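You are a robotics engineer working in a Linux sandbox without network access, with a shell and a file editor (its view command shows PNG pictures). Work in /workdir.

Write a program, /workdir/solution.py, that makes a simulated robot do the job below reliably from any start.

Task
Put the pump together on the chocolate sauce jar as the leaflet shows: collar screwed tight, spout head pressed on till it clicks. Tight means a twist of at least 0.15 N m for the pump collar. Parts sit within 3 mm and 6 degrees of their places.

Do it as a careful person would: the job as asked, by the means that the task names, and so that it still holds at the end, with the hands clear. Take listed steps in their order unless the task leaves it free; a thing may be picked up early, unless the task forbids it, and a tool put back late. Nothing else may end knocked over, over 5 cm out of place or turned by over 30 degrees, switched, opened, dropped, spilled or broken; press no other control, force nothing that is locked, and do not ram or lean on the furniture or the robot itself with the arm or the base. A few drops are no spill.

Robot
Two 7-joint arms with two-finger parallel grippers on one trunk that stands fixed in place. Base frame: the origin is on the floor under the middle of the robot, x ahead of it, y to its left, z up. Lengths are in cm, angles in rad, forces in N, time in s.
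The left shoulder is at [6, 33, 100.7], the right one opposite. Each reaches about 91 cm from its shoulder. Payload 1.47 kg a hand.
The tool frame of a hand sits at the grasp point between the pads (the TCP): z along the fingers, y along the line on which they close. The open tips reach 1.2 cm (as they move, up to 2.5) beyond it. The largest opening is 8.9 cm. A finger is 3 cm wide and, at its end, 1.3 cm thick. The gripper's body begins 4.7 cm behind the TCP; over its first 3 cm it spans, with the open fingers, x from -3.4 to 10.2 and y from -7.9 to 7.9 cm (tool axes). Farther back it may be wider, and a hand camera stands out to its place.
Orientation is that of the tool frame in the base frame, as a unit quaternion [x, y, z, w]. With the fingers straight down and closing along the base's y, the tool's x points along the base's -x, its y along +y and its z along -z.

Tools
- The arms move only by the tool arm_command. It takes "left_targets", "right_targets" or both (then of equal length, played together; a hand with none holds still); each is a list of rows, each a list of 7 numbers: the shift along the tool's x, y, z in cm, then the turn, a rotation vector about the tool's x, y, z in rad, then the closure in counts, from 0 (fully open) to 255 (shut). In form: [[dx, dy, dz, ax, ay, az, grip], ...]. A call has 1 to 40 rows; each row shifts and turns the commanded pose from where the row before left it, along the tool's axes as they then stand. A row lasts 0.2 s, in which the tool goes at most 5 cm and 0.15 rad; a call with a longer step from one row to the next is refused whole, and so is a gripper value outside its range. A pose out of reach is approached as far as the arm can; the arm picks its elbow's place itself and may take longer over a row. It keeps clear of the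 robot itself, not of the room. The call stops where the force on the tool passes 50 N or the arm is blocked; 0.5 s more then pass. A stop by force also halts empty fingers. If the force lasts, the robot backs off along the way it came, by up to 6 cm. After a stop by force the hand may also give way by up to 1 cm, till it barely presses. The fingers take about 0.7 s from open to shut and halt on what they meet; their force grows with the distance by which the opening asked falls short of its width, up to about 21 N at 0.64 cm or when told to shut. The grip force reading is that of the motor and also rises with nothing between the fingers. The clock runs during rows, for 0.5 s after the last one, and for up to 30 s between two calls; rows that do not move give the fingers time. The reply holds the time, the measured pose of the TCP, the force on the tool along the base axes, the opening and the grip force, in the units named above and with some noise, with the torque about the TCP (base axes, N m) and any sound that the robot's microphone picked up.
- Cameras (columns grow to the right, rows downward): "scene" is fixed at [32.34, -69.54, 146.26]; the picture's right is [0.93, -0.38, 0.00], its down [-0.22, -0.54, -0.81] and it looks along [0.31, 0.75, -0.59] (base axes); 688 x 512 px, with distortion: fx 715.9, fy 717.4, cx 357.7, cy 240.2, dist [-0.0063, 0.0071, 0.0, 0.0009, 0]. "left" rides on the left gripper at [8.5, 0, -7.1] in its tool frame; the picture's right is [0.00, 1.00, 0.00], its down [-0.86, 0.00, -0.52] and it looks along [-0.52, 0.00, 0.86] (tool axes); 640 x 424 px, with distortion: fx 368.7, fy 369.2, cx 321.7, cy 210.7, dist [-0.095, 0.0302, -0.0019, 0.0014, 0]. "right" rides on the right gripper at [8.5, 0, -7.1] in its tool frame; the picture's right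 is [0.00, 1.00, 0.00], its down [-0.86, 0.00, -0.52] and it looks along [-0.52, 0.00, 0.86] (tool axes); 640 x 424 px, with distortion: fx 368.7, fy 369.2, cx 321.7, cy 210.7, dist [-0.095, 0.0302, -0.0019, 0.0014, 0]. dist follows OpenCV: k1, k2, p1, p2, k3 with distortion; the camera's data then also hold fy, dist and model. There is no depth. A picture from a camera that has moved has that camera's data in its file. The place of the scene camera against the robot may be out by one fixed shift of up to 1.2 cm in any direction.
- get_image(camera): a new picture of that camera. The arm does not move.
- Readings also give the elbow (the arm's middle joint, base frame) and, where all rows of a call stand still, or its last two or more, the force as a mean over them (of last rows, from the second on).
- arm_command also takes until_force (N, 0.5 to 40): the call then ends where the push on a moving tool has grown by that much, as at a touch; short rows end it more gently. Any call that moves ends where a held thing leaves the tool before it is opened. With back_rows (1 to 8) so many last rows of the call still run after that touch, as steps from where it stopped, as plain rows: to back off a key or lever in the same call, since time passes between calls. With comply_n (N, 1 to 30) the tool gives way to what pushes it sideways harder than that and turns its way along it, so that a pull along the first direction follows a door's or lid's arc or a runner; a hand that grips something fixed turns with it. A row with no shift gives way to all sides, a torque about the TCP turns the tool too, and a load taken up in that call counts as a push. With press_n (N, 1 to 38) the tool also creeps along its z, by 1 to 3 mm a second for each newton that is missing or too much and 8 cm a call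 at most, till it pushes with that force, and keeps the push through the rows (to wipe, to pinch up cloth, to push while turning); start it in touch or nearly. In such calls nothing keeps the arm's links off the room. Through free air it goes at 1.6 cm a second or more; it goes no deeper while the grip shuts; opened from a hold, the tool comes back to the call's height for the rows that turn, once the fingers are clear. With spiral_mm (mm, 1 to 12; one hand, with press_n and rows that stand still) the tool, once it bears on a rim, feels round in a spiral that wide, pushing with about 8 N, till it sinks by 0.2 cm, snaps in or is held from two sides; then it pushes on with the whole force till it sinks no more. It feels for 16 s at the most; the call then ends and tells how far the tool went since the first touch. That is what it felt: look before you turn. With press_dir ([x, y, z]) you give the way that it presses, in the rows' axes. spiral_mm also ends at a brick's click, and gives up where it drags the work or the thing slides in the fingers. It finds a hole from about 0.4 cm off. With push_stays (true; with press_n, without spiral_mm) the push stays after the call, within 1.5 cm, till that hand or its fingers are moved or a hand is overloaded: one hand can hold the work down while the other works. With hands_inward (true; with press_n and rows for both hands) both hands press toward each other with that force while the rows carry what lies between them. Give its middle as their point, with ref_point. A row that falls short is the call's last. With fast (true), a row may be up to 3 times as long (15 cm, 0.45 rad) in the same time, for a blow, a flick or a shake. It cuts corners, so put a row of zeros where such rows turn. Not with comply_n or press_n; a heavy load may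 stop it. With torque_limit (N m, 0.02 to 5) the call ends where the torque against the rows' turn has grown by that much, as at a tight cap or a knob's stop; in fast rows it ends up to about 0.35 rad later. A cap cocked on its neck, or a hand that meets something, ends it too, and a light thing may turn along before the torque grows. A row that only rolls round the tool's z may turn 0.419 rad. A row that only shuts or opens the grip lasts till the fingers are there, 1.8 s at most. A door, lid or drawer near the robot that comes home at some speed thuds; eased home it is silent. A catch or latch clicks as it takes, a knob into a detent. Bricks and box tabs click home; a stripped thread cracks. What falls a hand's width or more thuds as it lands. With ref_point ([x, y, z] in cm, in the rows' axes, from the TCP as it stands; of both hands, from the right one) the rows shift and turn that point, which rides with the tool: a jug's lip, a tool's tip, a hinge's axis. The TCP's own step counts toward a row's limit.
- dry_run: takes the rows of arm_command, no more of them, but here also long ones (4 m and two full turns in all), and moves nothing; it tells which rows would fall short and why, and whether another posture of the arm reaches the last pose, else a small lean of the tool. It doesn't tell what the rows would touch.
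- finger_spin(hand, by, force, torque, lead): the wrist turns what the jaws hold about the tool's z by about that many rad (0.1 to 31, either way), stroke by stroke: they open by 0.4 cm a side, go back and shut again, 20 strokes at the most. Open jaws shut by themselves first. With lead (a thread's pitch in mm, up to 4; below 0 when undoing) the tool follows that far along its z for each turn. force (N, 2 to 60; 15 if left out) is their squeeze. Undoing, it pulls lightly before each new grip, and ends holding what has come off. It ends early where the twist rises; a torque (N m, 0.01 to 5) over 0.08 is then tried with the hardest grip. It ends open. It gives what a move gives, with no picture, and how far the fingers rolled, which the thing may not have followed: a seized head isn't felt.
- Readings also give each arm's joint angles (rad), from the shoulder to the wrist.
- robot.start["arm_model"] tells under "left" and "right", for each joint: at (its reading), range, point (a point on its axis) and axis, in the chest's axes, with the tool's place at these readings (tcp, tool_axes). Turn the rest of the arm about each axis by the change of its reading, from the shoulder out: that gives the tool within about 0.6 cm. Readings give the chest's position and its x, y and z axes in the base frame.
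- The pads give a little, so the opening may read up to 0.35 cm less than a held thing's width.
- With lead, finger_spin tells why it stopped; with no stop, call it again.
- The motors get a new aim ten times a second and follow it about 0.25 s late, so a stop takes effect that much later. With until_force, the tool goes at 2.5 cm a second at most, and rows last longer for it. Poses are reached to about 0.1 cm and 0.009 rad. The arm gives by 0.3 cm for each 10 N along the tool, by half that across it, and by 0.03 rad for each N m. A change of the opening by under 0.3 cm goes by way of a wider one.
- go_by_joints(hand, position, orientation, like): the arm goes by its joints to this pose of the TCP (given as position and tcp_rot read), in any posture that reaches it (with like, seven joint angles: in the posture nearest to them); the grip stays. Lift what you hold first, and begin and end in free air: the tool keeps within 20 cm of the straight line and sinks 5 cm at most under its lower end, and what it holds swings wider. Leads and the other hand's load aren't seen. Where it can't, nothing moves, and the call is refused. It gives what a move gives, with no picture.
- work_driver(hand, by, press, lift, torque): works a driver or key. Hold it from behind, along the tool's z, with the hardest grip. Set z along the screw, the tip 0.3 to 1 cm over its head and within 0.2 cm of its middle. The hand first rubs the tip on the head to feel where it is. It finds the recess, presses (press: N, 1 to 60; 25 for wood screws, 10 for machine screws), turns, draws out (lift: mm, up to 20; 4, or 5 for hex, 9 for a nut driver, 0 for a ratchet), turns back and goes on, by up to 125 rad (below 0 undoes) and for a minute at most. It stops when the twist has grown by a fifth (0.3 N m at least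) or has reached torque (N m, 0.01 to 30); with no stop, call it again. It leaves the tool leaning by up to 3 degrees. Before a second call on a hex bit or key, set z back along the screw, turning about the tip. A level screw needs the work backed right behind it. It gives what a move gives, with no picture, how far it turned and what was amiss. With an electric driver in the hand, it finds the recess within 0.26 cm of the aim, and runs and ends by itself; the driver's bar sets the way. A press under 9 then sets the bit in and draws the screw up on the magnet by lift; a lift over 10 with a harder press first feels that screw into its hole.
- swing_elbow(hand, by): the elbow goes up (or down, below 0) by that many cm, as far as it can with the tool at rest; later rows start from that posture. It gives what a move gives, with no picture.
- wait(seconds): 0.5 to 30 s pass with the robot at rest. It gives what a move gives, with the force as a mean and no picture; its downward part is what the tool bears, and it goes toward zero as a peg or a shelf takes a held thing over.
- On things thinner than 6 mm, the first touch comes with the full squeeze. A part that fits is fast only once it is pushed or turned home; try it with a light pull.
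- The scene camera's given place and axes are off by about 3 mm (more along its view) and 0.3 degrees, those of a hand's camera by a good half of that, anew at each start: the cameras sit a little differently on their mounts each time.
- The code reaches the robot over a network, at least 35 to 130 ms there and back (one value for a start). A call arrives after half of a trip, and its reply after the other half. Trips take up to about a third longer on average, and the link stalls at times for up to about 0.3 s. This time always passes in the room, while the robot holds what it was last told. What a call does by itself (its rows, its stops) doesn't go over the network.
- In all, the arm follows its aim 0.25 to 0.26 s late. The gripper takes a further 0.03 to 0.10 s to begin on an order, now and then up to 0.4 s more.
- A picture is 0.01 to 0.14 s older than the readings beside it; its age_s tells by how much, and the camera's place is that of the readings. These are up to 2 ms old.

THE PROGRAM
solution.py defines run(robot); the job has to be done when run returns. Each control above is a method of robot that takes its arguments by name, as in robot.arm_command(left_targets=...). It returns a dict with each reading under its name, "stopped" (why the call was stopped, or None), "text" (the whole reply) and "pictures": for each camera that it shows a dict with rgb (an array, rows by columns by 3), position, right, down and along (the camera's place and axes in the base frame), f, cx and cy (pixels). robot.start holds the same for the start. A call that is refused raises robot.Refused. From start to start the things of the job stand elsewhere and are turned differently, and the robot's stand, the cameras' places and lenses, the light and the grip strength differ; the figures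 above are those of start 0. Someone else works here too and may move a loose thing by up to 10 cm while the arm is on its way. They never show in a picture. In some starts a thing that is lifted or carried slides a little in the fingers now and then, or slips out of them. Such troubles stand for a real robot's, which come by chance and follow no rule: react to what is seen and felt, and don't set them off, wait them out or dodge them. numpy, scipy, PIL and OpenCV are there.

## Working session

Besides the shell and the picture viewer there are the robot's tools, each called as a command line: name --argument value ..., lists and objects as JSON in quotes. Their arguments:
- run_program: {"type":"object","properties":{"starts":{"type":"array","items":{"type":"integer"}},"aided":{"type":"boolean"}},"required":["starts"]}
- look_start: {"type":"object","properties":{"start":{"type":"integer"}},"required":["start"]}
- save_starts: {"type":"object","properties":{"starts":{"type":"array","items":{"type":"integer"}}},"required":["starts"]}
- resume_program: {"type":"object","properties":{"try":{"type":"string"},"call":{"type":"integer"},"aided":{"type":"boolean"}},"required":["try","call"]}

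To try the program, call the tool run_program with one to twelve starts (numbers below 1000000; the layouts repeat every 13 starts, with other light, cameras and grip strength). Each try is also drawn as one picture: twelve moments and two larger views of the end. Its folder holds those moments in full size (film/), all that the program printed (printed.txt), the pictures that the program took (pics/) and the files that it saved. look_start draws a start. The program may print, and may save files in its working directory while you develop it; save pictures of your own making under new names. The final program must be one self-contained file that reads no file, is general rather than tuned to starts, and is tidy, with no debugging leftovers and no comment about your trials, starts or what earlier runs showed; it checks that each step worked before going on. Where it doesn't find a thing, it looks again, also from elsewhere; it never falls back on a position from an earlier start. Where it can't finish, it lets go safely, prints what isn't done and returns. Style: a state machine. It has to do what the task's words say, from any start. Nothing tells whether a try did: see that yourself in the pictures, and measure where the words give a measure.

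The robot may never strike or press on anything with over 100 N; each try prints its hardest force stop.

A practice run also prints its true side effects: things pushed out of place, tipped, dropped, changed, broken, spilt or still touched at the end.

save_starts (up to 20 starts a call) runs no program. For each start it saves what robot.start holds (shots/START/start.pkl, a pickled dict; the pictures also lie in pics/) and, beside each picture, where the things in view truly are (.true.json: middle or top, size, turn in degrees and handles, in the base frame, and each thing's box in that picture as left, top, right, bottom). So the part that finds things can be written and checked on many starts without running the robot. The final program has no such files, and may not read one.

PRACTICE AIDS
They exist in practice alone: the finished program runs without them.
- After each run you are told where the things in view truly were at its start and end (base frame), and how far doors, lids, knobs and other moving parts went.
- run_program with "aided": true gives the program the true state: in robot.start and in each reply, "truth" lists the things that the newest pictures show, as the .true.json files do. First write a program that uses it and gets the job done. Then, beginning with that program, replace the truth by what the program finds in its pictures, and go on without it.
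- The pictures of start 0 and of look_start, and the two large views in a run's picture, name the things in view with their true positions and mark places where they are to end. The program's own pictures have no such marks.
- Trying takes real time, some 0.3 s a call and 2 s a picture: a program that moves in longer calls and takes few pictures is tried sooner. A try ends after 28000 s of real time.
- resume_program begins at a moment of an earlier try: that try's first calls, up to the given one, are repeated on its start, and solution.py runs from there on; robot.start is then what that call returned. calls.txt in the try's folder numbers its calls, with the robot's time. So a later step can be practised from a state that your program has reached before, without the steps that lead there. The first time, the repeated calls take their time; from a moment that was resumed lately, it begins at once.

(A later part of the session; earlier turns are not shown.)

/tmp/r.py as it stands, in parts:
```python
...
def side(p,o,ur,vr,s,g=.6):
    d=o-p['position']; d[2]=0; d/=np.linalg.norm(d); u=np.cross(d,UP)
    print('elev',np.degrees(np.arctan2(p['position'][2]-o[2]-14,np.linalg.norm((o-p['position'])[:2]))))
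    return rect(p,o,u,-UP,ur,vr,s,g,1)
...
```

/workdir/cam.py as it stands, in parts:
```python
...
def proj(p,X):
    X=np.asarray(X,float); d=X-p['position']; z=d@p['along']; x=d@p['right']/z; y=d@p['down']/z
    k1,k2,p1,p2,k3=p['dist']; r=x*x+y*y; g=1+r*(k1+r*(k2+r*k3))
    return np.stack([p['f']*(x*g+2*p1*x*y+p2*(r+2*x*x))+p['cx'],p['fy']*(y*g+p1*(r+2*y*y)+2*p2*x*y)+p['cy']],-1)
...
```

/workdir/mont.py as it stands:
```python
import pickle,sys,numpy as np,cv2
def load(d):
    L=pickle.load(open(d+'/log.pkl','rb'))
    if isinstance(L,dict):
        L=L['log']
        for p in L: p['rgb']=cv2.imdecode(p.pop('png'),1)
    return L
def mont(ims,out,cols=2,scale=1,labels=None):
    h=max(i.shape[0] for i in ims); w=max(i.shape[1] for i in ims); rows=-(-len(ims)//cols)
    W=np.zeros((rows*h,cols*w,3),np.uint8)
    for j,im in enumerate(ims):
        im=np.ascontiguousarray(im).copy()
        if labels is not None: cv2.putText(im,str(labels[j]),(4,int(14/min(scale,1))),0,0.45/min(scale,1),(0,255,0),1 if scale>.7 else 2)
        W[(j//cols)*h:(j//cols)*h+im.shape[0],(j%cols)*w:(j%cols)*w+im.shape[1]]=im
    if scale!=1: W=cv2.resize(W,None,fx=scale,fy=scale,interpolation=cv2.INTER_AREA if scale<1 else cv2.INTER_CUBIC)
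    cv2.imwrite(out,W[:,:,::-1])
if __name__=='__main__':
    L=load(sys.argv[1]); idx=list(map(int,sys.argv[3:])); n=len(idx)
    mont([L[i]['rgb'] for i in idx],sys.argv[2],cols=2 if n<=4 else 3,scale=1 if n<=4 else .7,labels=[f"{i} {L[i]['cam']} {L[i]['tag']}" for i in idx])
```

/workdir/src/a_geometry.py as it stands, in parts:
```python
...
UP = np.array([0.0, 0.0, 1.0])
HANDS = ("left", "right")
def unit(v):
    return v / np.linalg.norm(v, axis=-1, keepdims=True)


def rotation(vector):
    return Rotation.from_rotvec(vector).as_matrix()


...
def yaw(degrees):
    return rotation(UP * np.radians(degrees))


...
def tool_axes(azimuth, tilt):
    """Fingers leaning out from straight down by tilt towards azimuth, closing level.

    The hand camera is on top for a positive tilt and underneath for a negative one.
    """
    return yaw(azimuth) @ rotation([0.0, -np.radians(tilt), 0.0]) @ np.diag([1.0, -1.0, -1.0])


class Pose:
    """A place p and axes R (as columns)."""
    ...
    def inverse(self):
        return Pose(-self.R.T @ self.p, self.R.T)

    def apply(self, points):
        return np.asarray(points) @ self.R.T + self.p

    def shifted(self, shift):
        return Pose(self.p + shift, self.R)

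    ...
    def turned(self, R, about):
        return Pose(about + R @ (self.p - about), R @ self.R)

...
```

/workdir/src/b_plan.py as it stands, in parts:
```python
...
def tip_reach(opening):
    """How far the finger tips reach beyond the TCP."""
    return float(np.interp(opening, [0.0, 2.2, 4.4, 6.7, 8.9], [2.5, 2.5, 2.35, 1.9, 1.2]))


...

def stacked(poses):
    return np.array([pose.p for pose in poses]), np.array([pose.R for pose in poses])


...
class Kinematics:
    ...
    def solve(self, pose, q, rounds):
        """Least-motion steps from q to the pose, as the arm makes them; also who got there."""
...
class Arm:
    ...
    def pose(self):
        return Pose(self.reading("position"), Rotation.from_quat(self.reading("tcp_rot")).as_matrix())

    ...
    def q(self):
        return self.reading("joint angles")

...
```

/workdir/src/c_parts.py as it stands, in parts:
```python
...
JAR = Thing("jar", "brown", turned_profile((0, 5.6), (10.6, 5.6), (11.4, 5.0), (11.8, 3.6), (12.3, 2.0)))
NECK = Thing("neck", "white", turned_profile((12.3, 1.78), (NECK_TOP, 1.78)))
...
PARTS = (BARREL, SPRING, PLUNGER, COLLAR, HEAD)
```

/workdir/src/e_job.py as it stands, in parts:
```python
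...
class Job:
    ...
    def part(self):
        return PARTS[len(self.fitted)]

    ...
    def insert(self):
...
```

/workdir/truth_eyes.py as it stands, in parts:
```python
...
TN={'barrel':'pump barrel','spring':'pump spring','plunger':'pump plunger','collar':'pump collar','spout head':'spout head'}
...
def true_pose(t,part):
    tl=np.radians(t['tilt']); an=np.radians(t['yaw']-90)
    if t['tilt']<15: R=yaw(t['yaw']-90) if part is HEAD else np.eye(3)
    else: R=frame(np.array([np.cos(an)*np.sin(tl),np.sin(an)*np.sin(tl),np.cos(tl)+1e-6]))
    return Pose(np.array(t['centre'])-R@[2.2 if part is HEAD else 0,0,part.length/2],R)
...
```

View /workdir/v/a.png

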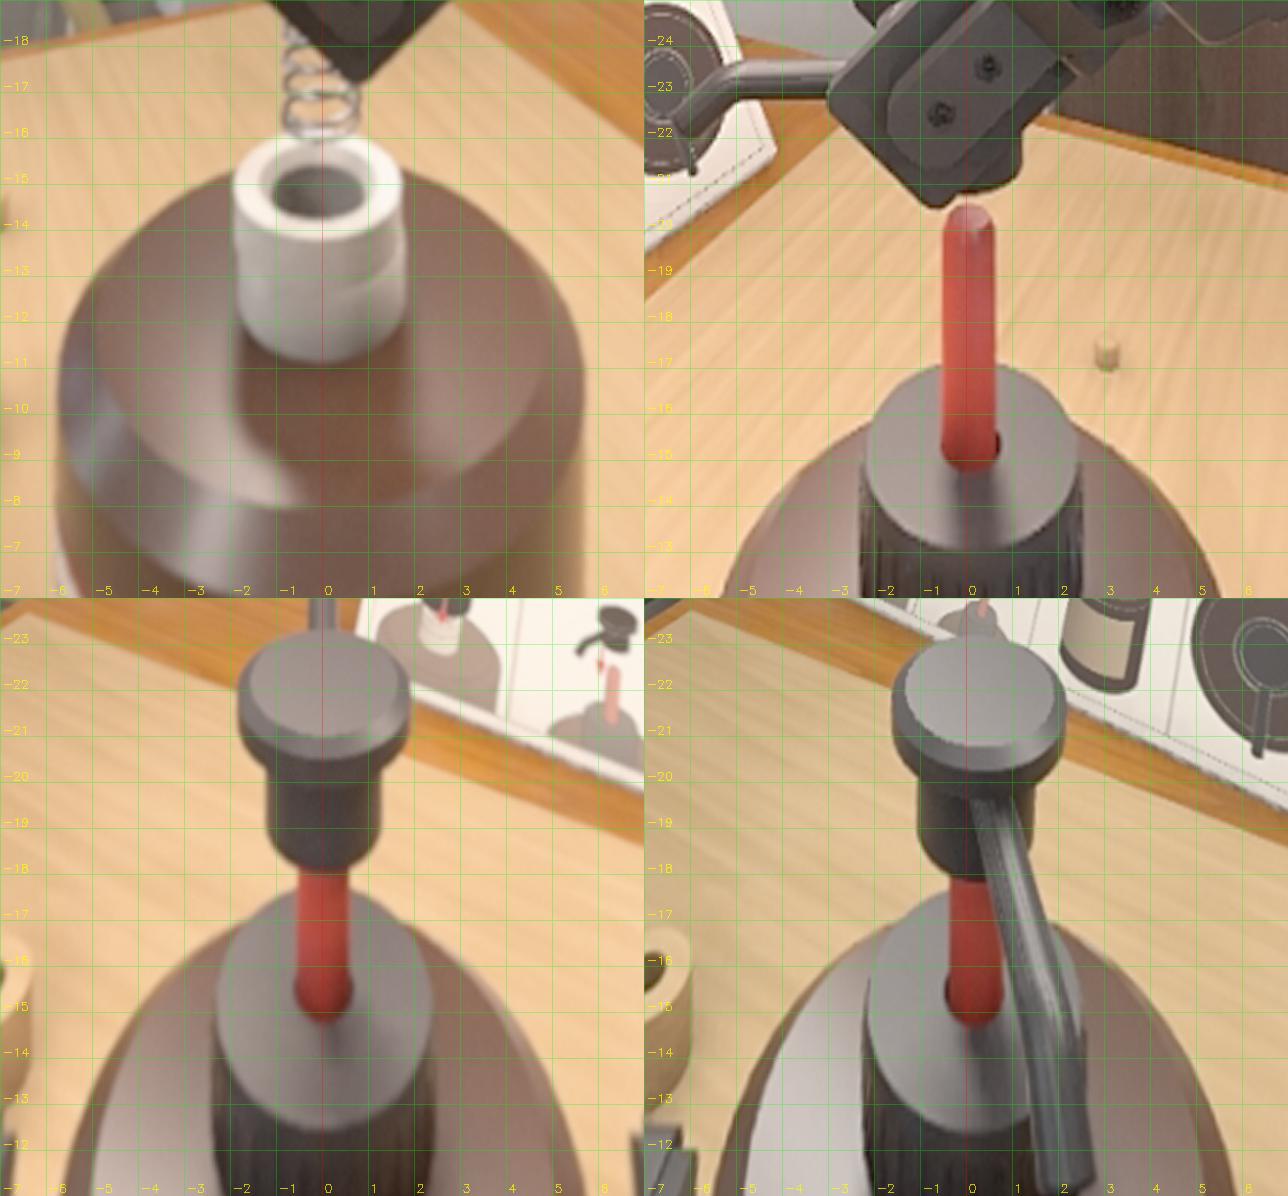

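```bash
cd /workdir; cat > /tmp/c.py <<'E'
import sys; sys.path.insert(0,'/workdir')
exec(open('src/a_geometry.py').read()+open('src/b_plan.py').read()+open('src/c_parts.py').read()+open('truth_eyes.py').read())
from mont import *
from cam import proj
np.set_printoptions(precision=2,suppress=True,linewidth=200)
def sil(p,th,P):
    m=np.zeros(p['rgb'].shape[:2],np.uint8); a=np.linspace(0,6.283,24)
    for f,t,r0,r1 in th.cones:
        ax=unit(t-f); u=unit(np.cross(ax,[0,1,.01])); v=np.cross(ax,u); c=np.outer(np.cos(a),u)+np.outer(np.sin(a),v)
        cv2.fillConvexPoly(m,cv2.convexHull(proj(p,P.apply(np.r_[f+r0*c,t+r1*c])).round().astype(np.int32)),1)
    return m
def board(rgb):
    l=np.log(rgb[::3,::3].reshape(-1,3)+4.); a,b=l[:,0]-l[:,1],l[:,2]-l[:,1]
    k=(a>.12)&(a<.5)&(b<-.25)&(b>-.75)&(l[:,1]>4.1); return np.median(np.c_[a,b,l[:,1]][k],0),k.mean()
D={}; B=[]
for s in (2,3,4,5,8,9,10,11,12,13):
    L=load(f'runs/026_start{s}')
    for p in L:
        b,fr=board(p['rgb']); B.append([*b,fr])
        if p['tag'] not in('survey','calib'): continue
        l=np.log(cv2.GaussianBlur(p['rgb'].astype(np.float32),(0,0),.8)+4); F=np.dstack([l[...,0]-l[...,1],l[...,2]-l[...,1],l[...,1]])-b
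        J=Pose([*p['truth']['chocolate sauce jar']['centre'][:2],74.8]) if 'chocolate sauce jar' in p['truth'] else None
        if J is None: continue
        jm=sil(p,JAR,J); nm=sil(p,NECK,J); allm=jm|nm
        for th in PARTS:
            if TN[th.name] in p['seen']:
                m=sil(p,th,true_pose(p['truth'][TN[th.name]],th)); allm=allm|m; m=cv2.erode(m&~jm,np.ones((5,5)))>0; m[260:]=0; D.setdefault(th.name,[]).append(F[m])
        m=cv2.erode(jm&~nm,np.ones((7,7)))>0; m[260:]=0; D.setdefault('jar',[]).append(F[m][::10])
        m=cv2.erode(nm,np.ones((5,5)))>0; D.setdefault('neck',[]).append(F[m])
        bm=np.zeros_like(jm); g=np.stack(np.meshgrid(np.arange(-16,24,.1),np.arange(-37,37,.1)),-1).reshape(-1,2); X=J.p+np.c_[g,0*g[:,0]]; X=X[unit(X-p['position'])@p['along']>.6]; u=proj(p,X).round().astype(int); u=u[(u>=0).all(1)&(u<[640,250]).all(1)]; bm[u[:,1],u[:,0]]=1
        m=(bm>0)&(cv2.dilate(allm,np.ones((7,7)))==0); D.setdefault('board',[]).append(F[m][::10])
print('board',np.percentile(B,[0,5,50,95,100],axis=0))
ims=[]
for k,v in D.items():
    v=np.concatenate(v); print(k,len(v),np.percentile(v,[1,10,50,90,99],axis=0).T.ravel())
    hs=[]
    for (x,xr),(y,yr) in (((0,(-.6,1.4)),(1,(-.6,1.))),((2,(-3,1)),(1,(-.6,1.))),((2,(-3,1)),(0,(-.6,1.4)))):
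        H=np.histogram2d(v[:,y],v[:,x],bins=(160,160),range=(yr,xr))[0]; H=np.log1p(H); H=cv2.applyColorMap((H/H.max()*255).astype(np.uint8),cv2.COLORMAP_HOT)[::-1,:,::-1].copy()
        cv2.line(H,(int(-xr[0]/(xr[1]-xr[0])*160),0),(int(-xr[0]/(xr[1]-xr[0])*160),160),(0,90,255)); yy=160-int(-yr[0]/(yr[1]-yr[0])*160); cv2.line(H,(0,yy),(160,yy),(0,90,255)); H[:,-1]=255; H[-1]=255; hs.append(H)
    ims.append(np.hstack(hs))
mont(ims,'v/a.png',2,1.3,list(D))
E
python3 /tmp/c.py
```

```text
board [[ 0.21 -0.48  4.5   0.13]
 [ 0.23 -0.47  4.65  0.18]
 [ 0.27 -0.42  4.88  0.57]
 [ 0.31 -0.36  5.09  0.78]
 [ 0.31 -0.35  5.23  0.84]]
barrel 66700 [-0.25 -0.22 -0.19 -0.16 -0.09  0.21  0.29  0.33  0.35  0.38 -0.42  0.07  0.37  0.47  0.54]
spring 11750 [-0.25 -0.2  -0.14 -0.07  0.86  0.07  0.2   0.3   0.37  0.42 -0.89 -0.47 -0.17  0.08  0.27]
plunger 15020 [ 0.02  0.33  0.94  1.05  1.16 -0.12 -0.04  0.05  0.22  0.31 -1.53 -1.29 -1.08 -0.41 -0.08]
collar 68169 [-0.22 -0.2  -0.16  0.    0.12 -0.02  0.12  0.36  0.4   0.42 -3.18 -1.53 -1.01 -0.6  -0.35]
spout head 32339 [-0.24 -0.2  -0.17 -0.04  0.03  0.04  0.17  0.37  0.4   0.45 -1.79 -1.33 -0.98 -0.63 -0.33]
jar 79468 [-0.18 -0.16 -0.07  0.13  0.26 -0.1   0.14  0.3   0.36  0.38 -1.43 -1.1  -0.45  0.08  0.23]
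neck 195136 [-0.26 -0.23 -0.16  0.28  0.41 -0.09  0.07  0.32  0.38  0.45 -3.32 -3.08 -0.7   0.3   0.47]
board 670050 [-0.04 -0.02 -0.    0.02  0.06 -0.04 -0.02 -0.    0.02  0.05 -0.55 -0.12  0.02  0.12  0.18]
```

View /workdir/v/a.png

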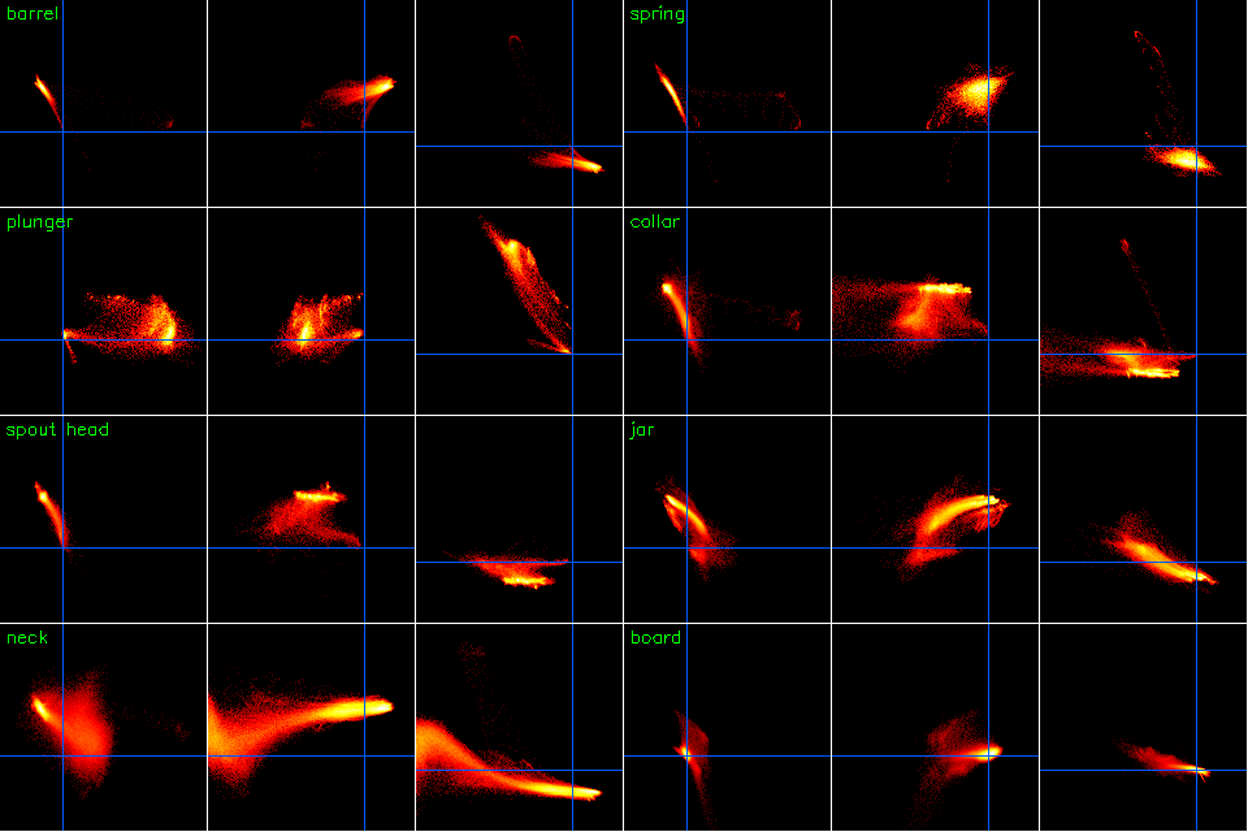

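```bash
cd /workdir; cat > src/c_parts.py <<'E'
# ---------------------------------------------------------------------------
# The things of the job. A thing's frame sits at the middle of its lower end, with z up
# as it is fitted; x points along the spout, or to the middle of the jar's label.
# ---------------------------------------------------------------------------


def turned_profile(*profile):
    """Cones (foot, top, foot radius, top radius) for a profile of (height, radius) pairs."""
    return [(UP * h0, UP * h1, r0, r1) for (h0, r0), (h1, r1) in zip(profile, profile[1:]) if h1 > h0]


@dataclass(frozen=True)
class Hold:
    """A way to hold a part: the fingers' tilt, and where they cross its axis and how deep."""
    tilt: float
    height: float
    depth: float
    width: float
    cost: float = 0.0

    def tool(self, azimuth):
        R = tool_axes(azimuth, self.tilt)
        return Pose(UP * self.height - R[:, 2] * self.depth, R)


@dataclass(eq=False)
class Thing:
    name: str
    colour: str
    cones: list
    bores: list = field(default_factory=list)  # (height, radius) of the holes in its end faces
    rests: list = field(default_factory=list)  # the ways it can lie on the board, as poses
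    holds: list = field(default_factory=list)
    seat: float = 0.0  # height of its origin over the jar's foot, once fitted
    entry: float = 0.0  # the same height where it first meets the pump

    @property
    def length(self):
        return max(top[2] for _, top, _, _ in self.cones)

    def cones_at(self, pose):
        return [(pose.apply(foot), pose.apply(top), r0, r1) for foot, top, r0, r1 in self.cones]

    def cylinders(self, pose):
        return [(foot, top, max(r0, r1)) for foot, top, r0, r1 in self.cones_at(pose)]

    def spheres(self, pose):
        return np.array([[*(foot + (top - foot) * s), radius]
                         for foot, top, radius in self.cylinders(pose)
                         for s in np.linspace(0, 1, 2 + int(np.linalg.norm(top - foot) / 2.5))])


def resting(tip, height, roll=0.0):
    """A thing tipped over towards its x by that many degrees, its origin at that height."""
    return Pose(UP * height, rotation([0.0, np.radians(tip), 0.0]) @ yaw(roll))


NECK_TOP = 13.9
THREAD_PITCH = 0.3
THREAD_LENGTH = 0.9
SPOUT = [(np.array([1.0, 0, 2.0]), np.array([4.8, 0, 2.0]), 0.38, 0.38),
         (np.array([4.8, 0, 2.0]), np.array([6.1, 0, 1.0]), 0.36, 0.33)]

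JAR = Thing(
    "jar", "any",
    turned_profile((0, 5.6), (10.2, 5.6), (11.4, 4.8), (12.3, 1.78), (NECK_TOP, 1.78)),
    bores=[(NECK_TOP, 1.5)])
BARREL = Thing(
    "barrel", "white",
    turned_profile((0, 0.45), (0.5, 0.7), (3.7, 0.7), (4.9, 1.42), (11.3, 1.42), (11.3, 1.8), (12.3, 1.8)),
    bores=[(12.3, 1.3)],
    rests=[resting(87, 1.2)],
    holds=[Hold(90, 9.4, 1.4, 2.8), Hold(75, 9.1, 1.2, 2.8, 0.1), Hold(60, 8.6, 0.9, 2.8, 0.3),
           Hold(90, 9.4, 1.9, 2.8, 0.4), Hold(105, 9.1, 1.6, 2.8, 0.6),
           Hold(90, 12.0, 1.3, 3.55, 0.5), Hold(70, 12.0, 1.2, 3.55, 0.5), Hold(50, 12.1, 0.8, 3.55, 0.6)],
    seat=2.6, entry=NECK_TOP)
SPRING = Thing(
    "spring", "metal", turned_profile((0, 0.9), (4.0, 0.9)),
    rests=[resting(0, 0), resting(90, 0.9)],
    holds=[Hold(45, 4.4, 0, 1.77), Hold(32, 4.5, 0, 1.77, 0.4), Hold(60, 4.1, 0, 1.77, 0.4),
           Hold(90, 3.6, 1.95, 1.77, 0.6), Hold(75, 3.7, 1.9, 1.77, 0.7)],
    seat=7.9, entry=14.9)
PLUNGER = Thing(
    "plunger", "red", turned_profile((0, 1.0), (1.1, 1.0), (1.1, 0.575), (8.2, 0.575), (8.5, 0.42)),
    rests=[resting(0, 0), resting(93, 1.0)],
    holds=[Hold(45, 7.6, 0, 1.13), Hold(32, 7.8, 0, 1.13, 0.4), Hold(60, 7.4, 0, 1.13, 0.3),
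           Hold(90, 6.3, 2.1, 1.13, 0.6), Hold(75, 6.3, 2.05, 1.13, 0.7)],
    seat=11.9, entry=14.9)
COLLAR = Thing(
    "collar", "dark", turned_profile((0, 2.36), (2.9, 2.36)),
    bores=[(2.9, 0.7), (0, 1.95)],
    rests=[resting(0, 0), resting(90, 2.4), resting(180, 2.9)],
    holds=[Hold(44, 3.2, 0, 4.75), Hold(58, 3.0, 0, 4.75, 0.3), Hold(44, 4.1, 0, 4.75, 0.6),
           Hold(90, 2.0, 0.3, 4.75, 0.8), Hold(70, 2.4, 0.3, 4.75, 0.8)],
    seat=12.55, entry=20.4)
HEAD = Thing(
    "spout head", "dark", turned_profile((0, 1.2), (2.4, 1.2), (2.4, 1.9), (2.85, 1.9), (3.1, 1.65)) + SPOUT,
    bores=[(0, 0.6)],
    rests=[resting(0, 0), resting(180, 3.1)],
    holds=[Hold(45, 3.3, 0, 3.75), Hold(32, 3.3, 0, 3.75, 0.4), Hold(60, 3.1, 0, 3.75, 0.3)],
    seat=19.15, entry=20.4)
PARTS = (BARREL, SPRING, PLUNGER, COLLAR, HEAD)


E
cat > src/d_vision.py <<'E'
# ---------------------------------------------------------------------------
# Pictures, and fitting the things' shapes to the edges in them
# ---------------------------------------------------------------------------

CAMERA_PLACE = np.array([8.5, 0.0, -7.1])
CAMERA_LOOK = unit(np.array([-0.52, 0.0, 0.86]))
MOUNT_SPREAD = np.array([0.15, 0.15, 0.25, 0.003, 0.003, 0.003])
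TRIALS = np.random.default_rng(0).normal(size=(900, 6)) * np.linspace(0, 1.3, 900)[:, None] ** 0.3


def ramp(x, low, high):
    return np.clip((x - low) / (high - low), 0.0, 1.0)


def disc(radius):
    return cv2.getStructuringElement(cv2.MORPH_ELLIPSE, (2 * int(radius) + 1,) * 2)


def circle(axis, angles):
    """Unit vectors across the axis at these angles, and the directions in which they turn."""
    u = unit(np.cross([0.0, 1.0, 1e-3], axis))
    v = np.cross(axis, u)
    cos, sin = np.cos(angles)[:, None], np.sin(angles)[:, None]
    return cos * u + sin * v, cos * v - sin * u


def within(cones, points):
    inside = np.zeros(points.shape[:-1], bool)
    for foot, top, r0, r1 in cones:
        offset, length = points - foot, np.linalg.norm(top - foot)
        height = offset @ ((top - foot) / length)
        radius = r0 + (r1 - r0) * height / length - 0.03
        inside |= (height > 0) & (height < length) & ((offset ** 2).sum(-1) - height ** 2 < radius ** 2)
    return inside


def sample(image, pixels):
    return cv2.remap(image, pixels.astype(np.float32), None, cv2.INTER_LINEAR, borderMode=cv2.BORDER_REPLICATE)


class View:
    """A hand camera's picture, its colours judged against the wood of the board."""

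    def __init__(self, arm, picture):
        self.arm = arm
        self.given = Pose(picture["position"], np.c_[picture["right"], picture["down"], picture["along"]])
        self.focal = np.array([picture["f"], picture["fy"]])
        self.centre = np.array([picture["cx"], picture["cy"]])
        self.dist = np.array(picture["dist"], float)

        rgb = cv2.GaussianBlur(picture["rgb"].astype(np.float32), (0, 0), 0.8)
        r, g, b = np.log(rgb + 4).transpose(2, 0, 1)
        wood = (np.abs(r - g - 0.3) < 0.2) & (np.abs(b - g + 0.5) < 0.25) & (g > 4.1)
        warm, cool, light = (c - np.median(c[wood] if wood.any() else c) for c in (r - g, b - g, g))
        self.image, self.light = rgb / np.exp(np.median(g - light)), light
        pale, red = ramp(cool, 0.08, 0.22), ramp(warm + cool / 2, 0.3, 0.5)
        other = np.maximum(pale, ramp(-light, 0.65, 0.95))
        self.colours = {
            "any": np.maximum(other, red),
            "white": pale * ramp(light, -0.6, -0.1) * (1 - red),
            "dark": other * ramp(-light, 0.1, 0.45) * (1 - red),
            "metal": cv2.morphologyEx(ramp(cool, 0.05, 0.16) * (1 - red), cv2.MORPH_CLOSE, disc(4)),
            "red": red}
        self.free = self.without_hands()
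        self.table = self.table_top()

    @property
    def camera(self):
        error = self.arm.mount_error
        return self.given @ Pose(error[:3], rotation(error[3:]))

    def project(self, points):
        camera = self.camera
        local = (points - camera.p) @ camera.R
        x, y = np.moveaxis(np.clip(local[..., :2] / np.maximum(local[..., 2:], 0.5), -2, 2), -1, 0)
        k1, k2, p1, p2, k3 = self.dist
        r2 = x * x + y * y
        radial = 1 + r2 * (k1 + r2 * (k2 + r2 * k3))
        return np.stack([x * radial + 2 * p1 * x * y + p2 * (r2 + 2 * x * x),
                         y * radial + 2 * p2 * x * y + p1 * (r2 + 2 * y * y)], -1) * self.focal + self.centre

    def ray(self, pixel):
        plain = cv2.undistortPoints(((pixel - self.centre) / self.focal).reshape(1, 1, 2), np.eye(3), self.dist)
        return self.camera.R @ unit(np.append(plain, 1.0))

    def at_height(self, pixel, height):
        ray = self.ray(pixel)
        return self.camera.p + ray * (height - self.camera.p[2]) / min(ray[2], -0.05)

    def scale(self, point):
        """Pixels to the cm at that point."""
        return self.focal[0] / max((point - self.camera.p) @ self.camera.axis, 3.0)

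    def shows(self, pixels, mask):
        height, width = mask.shape
        x, y = np.moveaxis(np.round(pixels).astype(int), -1, 0)
        return (x >= 0) & (x < width) & (y >= 0) & (y < height) & (mask[y.clip(0, height - 1), x.clip(0, width - 1)] > 0)

    def silhouette(self, cones):
        mask = np.zeros(self.light.shape, np.uint8)
        for foot, top, r0, r1 in cones:
            across, _ = circle(unit(top - foot), np.linspace(0, 2 * np.pi, 32))
            corners = np.round(self.project(np.r_[foot + r0 * across, top + r1 * across]) * 8)
            cv2.fillConvexPoly(mask, cv2.convexHull(corners.astype(np.int32)), 1, shift=3)
        return mask

    def without_hands(self):
        mask = np.ones(self.light.shape, np.uint8)
        for arm in (self.arm, self.arm.other):
            for foot, top, half in hand_boxes(arm.opening):
                corners = arm.pose.apply([end + half * np.array(signs) for end in (foot, top)
                                          for signs in itertools.product((-1, 1), repeat=3)])
                if ((corners - self.given.p) @ self.given.axis).min() > 1.5:
                    cv2.fillConvexPoly(mask, cv2.convexHull(self.project(corners).astype(np.int32)), 0)
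        return cv2.erode(mask, disc(3), borderValue=0) > 0

    def table_top(self):
        count, labels, stats, _ = cv2.connectedComponentsWithStats((self.colours["any"] < 0.3).astype(np.uint8))
        mask = np.zeros(labels.shape, np.uint8)
        if count > 1:
            largest = labels == 1 + stats[1:, cv2.CC_STAT_AREA].argmax()
            cv2.fillConvexPoly(mask, cv2.convexHull(cv2.findNonZero(largest.astype(np.uint8))), 1)
        return cv2.erode(mask, disc(3)) > 0


def contour(thing, eye, spacing):
    """Points on the thing's rims and side lines as seen from eye, each with the line's direction."""
    rims = {(0.0, 0.0, height, radius): UP for height, radius in thing.bores}
    points, directions = [], []
    for foot, top, r0, r1 in thing.cones:
        axis, length = unit(top - foot), np.linalg.norm(top - foot)
        rims.update({(*foot, r0): axis, (*top, r1): axis})
        (u,), (v,) = circle(axis, np.zeros(1))
        x, y, z = (eye - foot) @ u, (eye - foot) @ v, (eye - foot) @ axis
        grazing = (r0 + (r1 - r0) * z / length) / (np.hypot(x, y) + 1e-9)
        if abs(grazing) < 1:
            for across in circle(axis, np.arctan2(y, x) + np.arccos(grazing) * np.array([-1, 1]))[0]:
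                a, b = foot + r0 * across, top + r1 * across
                line = np.linspace(a, b, 2 + int(length / spacing))[1:-1]
                points.append(line)
                directions.append(np.broadcast_to(unit(b - a), line.shape))
    for (*centre, radius), axis in rims.items():
        across, along = circle(axis, np.arange(0, 2 * np.pi, spacing / radius))
        points.append(centre + radius * across)
        directions.append(along)
    return np.concatenate(points), np.concatenate(directions)


class Trace:
    """A thing's visible edges in one view, and how much the picture is an edge to either side."""

    def __init__(self, view, thing, pose, covers, reach):
        self.view, self.reach = view, reach
        eye, cones = view.camera.p, thing.cones_at(pose)
        spacing = np.clip(4 / view.scale(pose.apply(UP * thing.length / 2)), 0.08, 0.3)
        local, directions = contour(thing, pose.inverse().apply(eye), spacing)
        points = pose.apply(local)
        pixels = view.project(points)
        normals = (view.project(pose.apply(local + 0.01 * directions)) - pixels) @ [[0, 1], [-1, 0]]
        normals = unit(normals + 1e-9)
        keep = np.flatnonzero(view.shows(pixels, view.free))
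        steps = np.geomspace(0.7, 16, 36)[:, None] - 0.6
        sight = points[keep, None] + unit(eye - points[keep])[:, None] * steps
        keep = keep[~within(cones + list(covers), sight).any(1)]
        self.points, self.pixels, self.normals = local[keep], pixels[keep], normals[keep]

        shape = view.silhouette(cones)
        ahead, behind = (view.shows(self.pixels + side * self.normals, shape) for side in (2.5, -2.5))
        self.normals[ahead & ~behind] *= -1
        self.outline = ahead != behind
        self.strength = self.edge_strength(thing.colour) if len(keep) else np.zeros((0, 2 * reach + 1))

    def edge_strength(self, colour):
        view, width = self.view, 2 * self.reach + 1
        offsets = np.arange(-self.reach - 4, self.reach + 5)[:, None]
        pixels = self.pixels[:, None] + self.normals[:, None] * offsets
        image, own = sample(view.image, pixels), sample(view.colours[colour], pixels)
        slope = np.linalg.norm(image[:, 5:5 + width] - image[:, 3:3 + width], axis=-1)
        leaving = sum(own[:, 4 - k:4 - k + width] - own[:, 4 + k:4 + k + width] for k in (2, 3, 4)) / 3
        slope *= np.where(self.outline[:, None], 0.12 + np.maximum(leaving, 0), 0.0 if colour == "metal" else 0.5)
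        return slope / (slope + 0.12) * view.shows(pixels[:, 4:-4], view.free)

    def offsets(self, pose):
        """How far out along their normals the edges lie with the thing at this pose."""
        return ((self.view.project(pose.apply(self.points)) - self.pixels) * self.normals).sum(1)

    def peaks(self):
        """The offset of the nearest clear edge in the picture for each edge point, and its strength."""
        rows = np.arange(len(self.points))
        nearness = np.exp(-(np.arange(1 - self.reach, self.reach) / 3.0) ** 2)
        inner = self.strength[:, 1:-1]
        crest = (inner >= self.strength[:, :-2]) & (inner > self.strength[:, 2:])
        best = (inner * crest * nearness).argmax(1) + 1
        before, at, after = (self.strength[rows, best + k] for k in (-1, 0, 1))
        fraction = np.clip((after - before) / (2 * (2 * at - before - after) + 1e-9), -0.5, 0.5)
        return best - self.reach + fraction, at * crest[rows, best - 1]


@dataclass
class Fit:
    pose: Pose
    support: float  # the share of the outline that lies on an edge in the pictures
    traces: list


def shifts(spread, *directions):
    return [np.r_[spread * np.asarray(direction), 0, 0, 0] for direction in directions]


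def turns(degrees, *axes):
    return [np.r_[0, 0, 0, np.radians(degrees) * np.asarray(axis)] for axis in axes]


def fit(thing, guess, views, freedoms, pivot=None, covers=()):
    """The pose near guess at which the thing's edges lie best on those in the views.

    Each freedom is a shift and a turn about the pivot, as large as the guess may be off.
    Cones in covers may hide the thing. The search narrows until it is within a pixel or two,
    and least squares take it from there.
    """
    freedoms, count = np.array(freedoms), len(freedoms)
    pivot = guess.p if pivot is None else pivot

    def place(x):
        move = x @ freedoms
        return guess.turned(rotation(move[3:]), pivot).shifted(move[:3])

    def traced(x, reach):
        traces = [Trace(view, thing, place(x), covers, reach) for view in views]
        slopes = [np.concatenate([t.offsets(place(x + 1e-3 * e)) for t in traces]) * 1e3 for e in np.eye(count)]
        return traces, np.array(slopes).T

    x, span = np.zeros(count), 24.0
    while span > 1:
        reach = int(2.2 * span) + 2
        traces, J = traced(x, reach)
        if len(J) < 12:
            return Fit(guess, 0.0, [])
        span = min(span, 1.5 * np.sqrt((J ** 2).sum(1).mean()))
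        spread = np.linalg.cholesky(np.linalg.inv(np.eye(count) + J.T @ J / len(J) / span ** 2))
        trials = TRIALS[:, :count] @ spread.T
        strength = cv2.GaussianBlur(np.concatenate([t.strength for t in traces]), (0, 1), span / 4, sigmaY=1)
        columns = np.clip(np.round(trials @ J.T).astype(int) + reach, 0, 2 * reach)
        votes = strength[np.arange(len(J)), columns].mean(1)
        x = x + trials[(30 * votes / (votes.max() + 1e-9) - ((x + trials) ** 2).sum(1) / 2).argmax()]
        span /= 2.2
    for _ in range(3):
        traces, J = traced(x, 4)
        if len(J) < 12:
            return Fit(guess, 0.0, [])
        found, strength = np.concatenate([t.peaks() for t in traces], 1)
        step = np.zeros(count)
        for _ in range(6):
            weight = strength / (1 + (found - J @ step) ** 2) ** 2 * 400 / max(len(J), 100)
            step = np.linalg.solve(J.T @ (J * weight[:, None]) + np.eye(count), J.T @ (found * weight) - x)
        x = x + step
    outline = np.concatenate([t.outline for t in traces])
    good = (np.abs(found - J @ step) < 1.6) & (strength > 0.2)
    return Fit(place(x), good[outline].sum() / max(outline.sum(), 12), traces)


def calibrate(pose, fits, arms):
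    """Settle how each camera sits on its mount, from one still thing fitted view by view."""
    traces = [trace for one in fits for trace in one.traces]
    peaks = [trace.peaks() for trace in traces]

    def misfit(x):
        for arm, error in zip(arms, x[3:].reshape(-1, 6)):
            arm.mount_error = error * MOUNT_SPREAD
        errors = [(trace.offsets(pose.shifted(x[:3])) - found) * strength * (np.abs(found) < 1.5)
                  for trace, (found, strength) in zip(traces, peaks)]
        return np.concatenate(errors + [x[3:]])

    best = least_squares(misfit, np.zeros(3 + 6 * len(arms))).x
    misfit(best)
    return pose.shifted(best[:3])


E
python3 - <<'E'
s=open('/workdir/src/b_plan.py').read()
s=s.replace('''def stacked(poses):''','''def hand_boxes(opening):
    """The gripper as a camera sees it: boxes (by half sizes) drawn out from one point to another."""
    tip, half = tip_reach(opening), opening / 2
    boxes = [([0.7, 0, -6.5], [0, 0, -13], [3.0, 5.5, 1.6])]
    for s in (-1, 1):
        boxes += [([0, s * (half + 0.4), tip - 0.5], [0, s * (half + 0.4), tip - 3.8], [1.5, 0.4, 0.5]),
                  ([0, s * (half + 1.0), tip - 1.5], [0, s * (half + 1.2), tip - 4.0], [1.1, 0.5, 0.5]),
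                  ([0, s * (half + 1.4), tip - 5.0], [0, s * (half + 1.4), tip - 5.5], [1.7, 1.1, 1.0]),
                  ([0, s * (half + 1.6), tip - 5.5], [0, s * 5.0, -6.0], [1.3, 1.2, 1.0])]
    return [tuple(np.array(part, float) for part in box) for box in boxes]


def stacked(poses):''')
open('/workdir/src/b_plan.py','w').write(s)
E
cat > vt.py <<'E'
# offline harness for the vision code
import sys,pickle,time,glob
sys.path.insert(0,'/workdir')
exec(''.join(open('/workdir/src/'+f).read() for f in('a_geometry.py','b_plan.py','c_parts.py','d_vision.py')))
from mont import load,mont
np.set_printoptions(precision=2,suppress=True,linewidth=200)
TN={'barrel':'pump barrel','spring':'pump spring','plunger':'pump plunger','collar':'pump collar','spout head':'spout head'}
def true_pose(t,part):
    if part is JAR: return Pose([*t['centre'][:2],74.8],yaw(t['yaw']-90))
    R=yaw(t['yaw']-90)@rotation([0,np.radians(t['tilt']),0]) if t['tilt']>15 else yaw(t['yaw']-90)
    return Pose(np.array(t['centre'])-R@[2.2 if part is HEAD else 0,0,part.length/2],R)
class FA:
    def __init__(s,hand): s.hand=hand; s.mount_error=np.zeros(6)
class Run:
    def __init__(s,d):
        s.d=d if '/' in str(d) else f'/workdir/runs/026_start{d}'; s.L=load(s.d); s.arms={h:FA(h) for h in HANDS}; s.arms['left'].other=s.arms['right']; s.arms['right'].other=s.arms['left']; s.c={}
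    def idx(s,*tags): return [i for i,p in enumerate(s.L) if p['tag'] in tags]
    def tool(s,i,h=None):
        p=s.L[i]; h=h or p['cam']; return Pose(p['state'][h+'_position'],Rotation.from_quat(p['state'][h+'_tcp_rot']).as_matrix())
    def view(s,i):
        if i not in s.c:
            p=s.L[i]
            for h,a in s.arms.items(): a.pose=s.tool(i,h); a.opening=p['state'][h+'_width']
            s.c[i]=View(s.arms[p['cam']],p); s.c[i].rgb=p['rgb']
        return s.c[i]
    def true(s,i,part): return true_pose(s.L[i]['truth'][TN.get(part.name,'chocolate sauce jar')],part)
def draw(view,thing,pose,covers=(),size=420,zoom=None,margin=25):
    t=Trace(view,thing,pose,covers,4); im=view.rgb.copy(); im=(255*(im/255.)**.7).astype(np.uint8); im[~view.free,2]=170
    px=t.pixels if len(t.pixels) else view.project(pose.p)[None]
    c=(px.min(0)+px.max(0))/2; z=zoom or size/((px.max(0)-px.min(0)).max()+2*margin)
    out=cv2.warpAffine(im,np.array([[z,0,size/2-z*c[0]],[0,z,size/2-z*c[1]]]),(size,size),flags=cv2.INTER_CUBIC)
    if len(t.pixels):
        f,st=t.peaks()
        for p,o,g in zip(px,t.outline,(np.abs(f)<1.6)&(st>.2)): cv2.circle(out,tuple(np.round(((p-c)*z+size/2)*8).astype(int)),8,((0,255,0) if o else (0,200,255)) if g else ((255,0,0) if o else (255,0,255)),-1,shift=3)
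    return out
X,Y,Z=np.eye(3)
E
cat > /tmp/t.py <<'E'
exec(open('/workdir/vt.py').read())
r=Run(2); ims=[]
for i in [2,r.idx('near')[1],r.idx('target')[0],r.idx('target')[1],r.idx('target')[3],r.idx('side')[4]]:
    t=time.time(); v=r.view(i); im=v.rgb.copy(); im[~v.free,2]=200; im[~v.table,1]=160; ims.append(im); print(time.time()-t)
mont(ims,'v/a.png',3,.75)
E
python3 /tmp/t.py
```

```text
0.11438202857971191
0.09444761276245117
0.061725616455078125
0.09380698204040527
0.08813118934631348
0.06792092323303223
```

View /workdir/v/a.png

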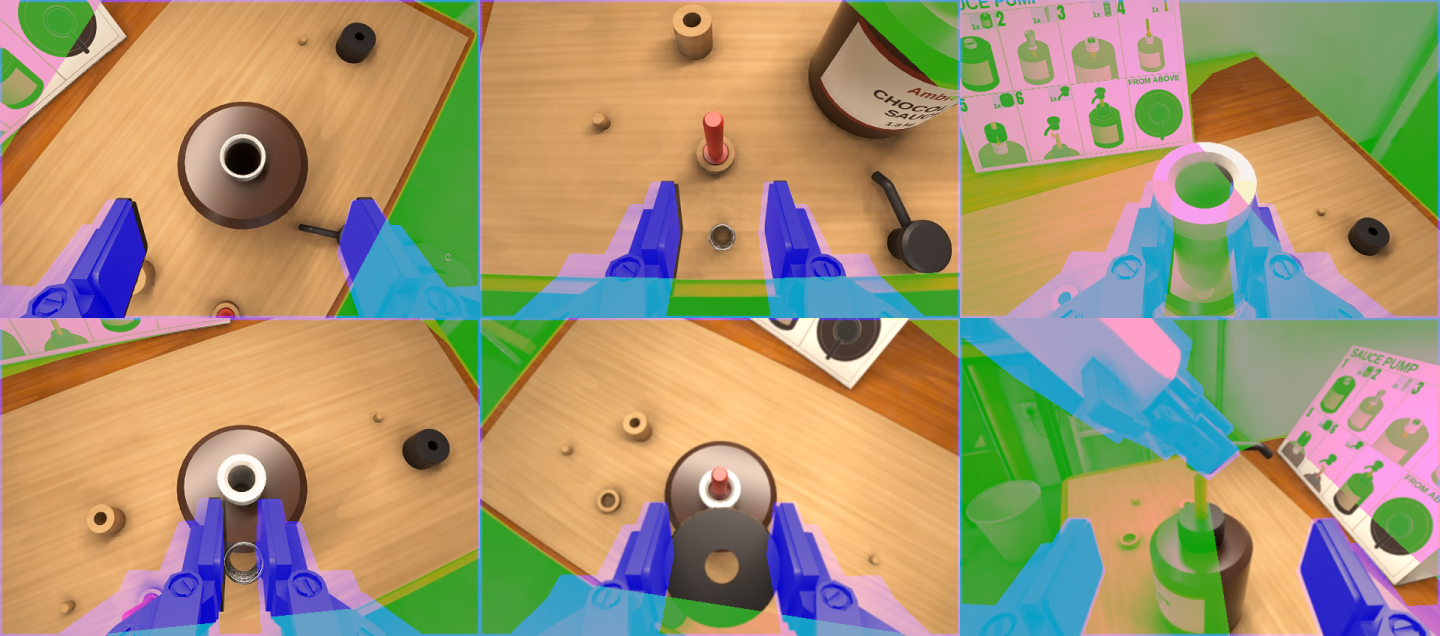

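```bash
cd /workdir; python3 - <<'E'
s=open('src/d_vision.py').read()
s=s.replace("""            largest = labels == 1 + stats[1:, cv2.CC_STAT_AREA].argmax()
            cv2.fillConvexPoly(mask, cv2.convexHull(cv2.findNonZero(largest.astype(np.uint8))), 1)
""","""            areas = stats[1:, cv2.CC_STAT_AREA]
            wood = np.isin(labels, 1 + np.flatnonzero(areas > areas.max() / 5))
            cv2.fillConvexPoly(mask, cv2.convexHull(cv2.findNonZero(wood.astype(np.uint8))), 1)
""")
open('src/d_vision.py','w').write(s)
E
cat > /tmp/t.py <<'E'
exec(open('/workdir/vt.py').read())
rng=np.random.default_rng(1)
for s in (2,3,4,5,7,8,9,10,11,12,13):
    r=Run(s); ii=r.idx('calib'); T=r.true(ii[0],JAR); t=time.time()
    fits=[fit(JAR,T.shifted(rng.normal(size=3)*.5),[r.view(i)],shifts(.8,X,Y,Z)) for i in ii]
    P=calibrate(T,fits,list(r.arms.values()))
    print(s,np.array([f.support for f in fits]),P.p-T.p,r.arms['left'].mount_error*[1,1,1,57,57,57],r.arms['right'].mount_error*[1,1,1,57,57,57],'%.1f'%(time.time()-t))
    if s==5: mont([draw(r.view(i),JAR,P,size=460) for i in ii],'v/a.png',3)
E
python3 /tmp/t.py
```

```text
2 [1.   0.65 1.   1.   0.25 1.  ] [ 0.06 -0.04  0.25] [-0.05  0.57  0.44 -0.06 -0.13 -0.19] [ 0.06 -0.32  0.77 -1.47 -0.02  0.1 ] 1.9
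3 [1.   0.59 1.   1.   0.6  1.  ] [0.02 0.03 0.99] [ 0.09  0.07 -0.01 -0.02  0.05 -0.09] [-0.21  0.09  0.2   0.03 -0.16 -0.09] 1.8
4 [1.   0.54 1.   1.   0.58 0.79] [-0.   -0.03  0.42] [ 0.03 -0.7   0.77 -1.62  0.09  0.54] [0.03 0.38 0.65 0.28 0.08 0.33] 1.8
5 [1.   0.55 1.   1.   0.54 1.  ] [ 0.01 -0.04  0.99] [0.05 0.03 0.44 0.04 0.02 0.1 ] [-0.03  0.2   0.23  0.03  0.02  0.17] 1.6
7 [1.   0.52 1.   1.   0.43 1.  ] [ 0.03 -0.   -0.17] [-0.09 -0.33  1.63 -1.91 -0.12  0.13] [ 0.19 -0.18  1.12 -1.73 -0.01  0.32] 1.8
8 [0.92 0.49 1.   1.   0.57 1.  ] [0.02 0.06 0.36] [-0.08 -0.65  0.64 -1.79  0.04 -0.16] [-0.1   0.4   0.73  0.13 -0.03 -0.01] 1.7
9 [1.   0.56 1.   1.   0.52 0.99] [-0.03 -0.03  0.36] [ 0.03  0.38  0.61  0.24 -0.04 -0.43] [-0.1  -0.45  0.78 -1.9   0.13  0.21] 1.7
10 [1.   0.53 1.   1.   0.47 1.  ] [-0.05  0.03  0.3 ] [ 0.25  0.52  0.38  0.12  0.01 -0.41] [ 0.09 -0.63  0.66 -1.79 -0.11 -0.18] 1.7
11 [1.   0.45 1.   1.   0.3  1.  ] [ 0.07  0.02 -0.43] [-0.01 -0.37  1.59 -1.68  0.12 -0.37] [ 0.09 -0.26  1.41 -1.02  0.07  0.87] 1.7
12 [0.93 0.64 1.   1.   0.48 1.  ] [0.02 0.   0.4 ] [-0.18  0.37  0.67 -0.16  0.09 -0.41] [ 0.05 -0.59  0.96 -1.91 -0.17 -0.17] 1.8
13 [1.   0.62 1.   1.   0.53 1.  ] [ 0.01 -0.04  1.02] [ 0.28 -0.12  0.01 -0.22  0.12  0.49] [ 0.1  -0.01 -0.08  0.05  0.03  0.17] 1.5
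```

View /workdir/v/a.png

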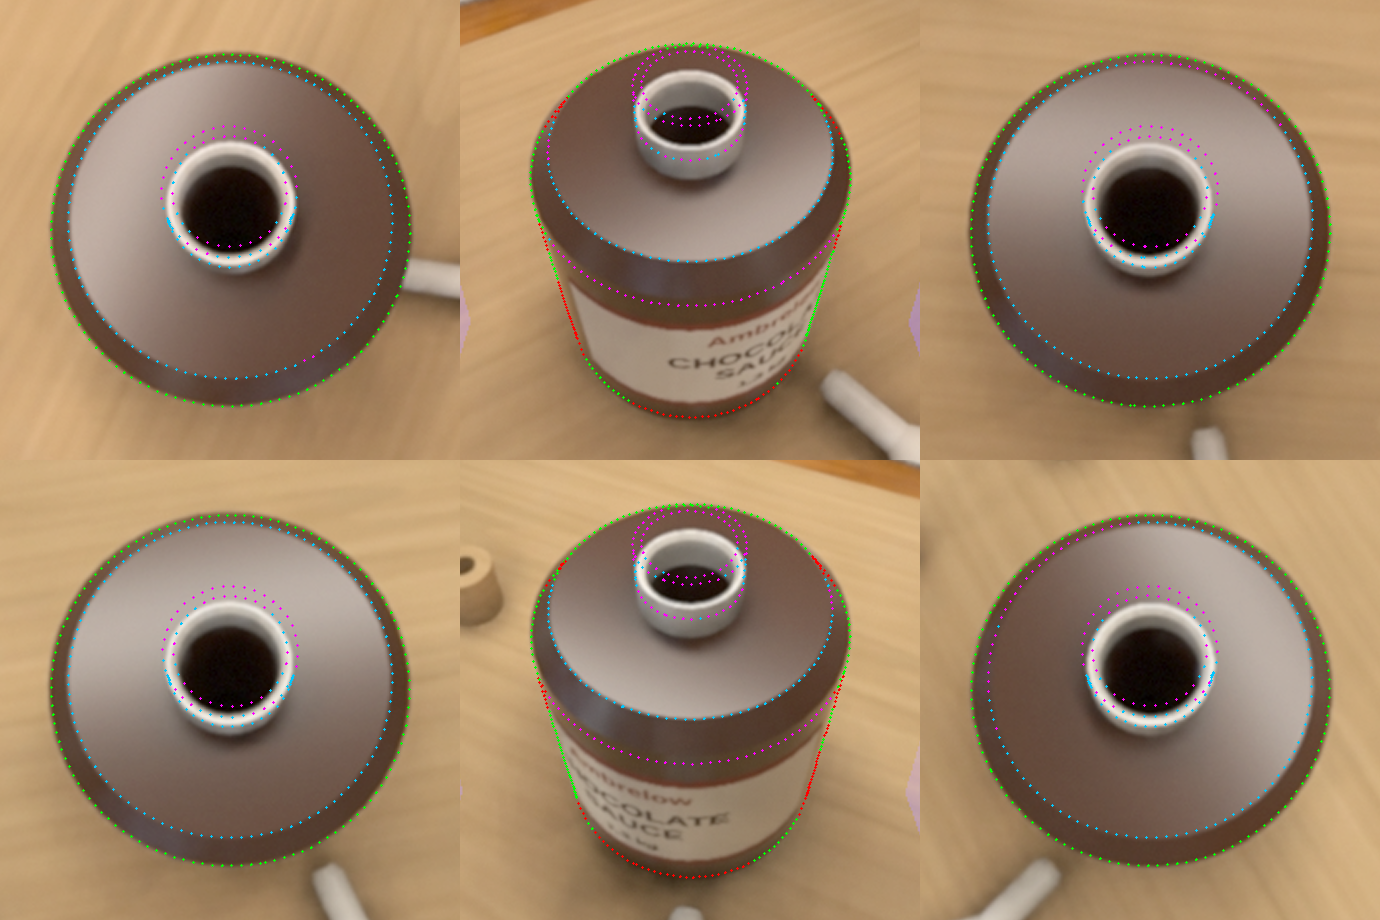

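```bash
cd /workdir; cat > /tmp/t.py <<'E'
exec(open('/workdir/vt.py').read())
hs=np.arange(-1,16,.06); rs=np.arange(1,6.5,.06); A=np.zeros((len(hs),len(rs)))
ang=np.linspace(0,2*np.pi,48,endpoint=False); c,_=circle(UP,ang)
for s in (2,3,4,5,7,8,9,10,11,12,13):
    r=Run(s)
    for i in r.idx('calib'):
        v=r.view(i); T=r.true(i,JAR)
        P=T.p+hs[:,None,None,None]*UP+rs[None,:,None,None]*c
        px=v.project(P); t=unit(np.roll(px,1,2)-np.roll(px,-1,2))@[[0,1],[-1,0]]
        g=lambda q: sample(v.image,q.reshape(len(hs),-1,2))
        d=np.linalg.norm(g(px+t)-g(px-t),axis=-1).reshape(len(hs),len(rs),-1)
        A+=(d/(d+.12)).mean(2)
A=(A-A.min())/(A.max()-A.min()); im=cv2.applyColorMap((A**1.3*255).astype(np.uint8),cv2.COLORMAP_JET)[::-1]; im=cv2.resize(im,None,fx=4,fy=4,interpolation=cv2.INTER_CUBIC)
for h in range(0,16): y=int((len(hs)-.5-(h+1)/.06)*4); cv2.line(im,(0,y),(400,y),(90,90,90)); cv2.putText(im,str(h),(0,y),0,.4,(255,255,255))
for x in range(2,7): u=int(((x-1)/.06+.5)*4); cv2.line(im,(u,0),(u,1200),(90,90,90)); cv2.putText(im,str(x),(u,12),0,.4,(255,255,255))
cv2.imwrite('v/a.png',np.hstack([im[:570],im[-570:]]))
from scipy.ndimage import maximum_filter
for a,b in np.argwhere((A==maximum_filter(A,7))&(A>.35)): print('%.2f %.2f %.2f'%(hs[a],rs[b],A[a,b]))
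E
python3 /tmp/t.py
```

```text
-0.58 1.00 0.40
2.72 1.00 0.36
5.78 1.00 0.38
7.04 1.66 0.36
8.00 1.06 0.40
10.10 5.74 0.50
11.60 5.62 0.69
12.38 1.60 0.89
12.50 4.78 0.55
13.64 1.54 1.00
15.92 1.06 0.54
```

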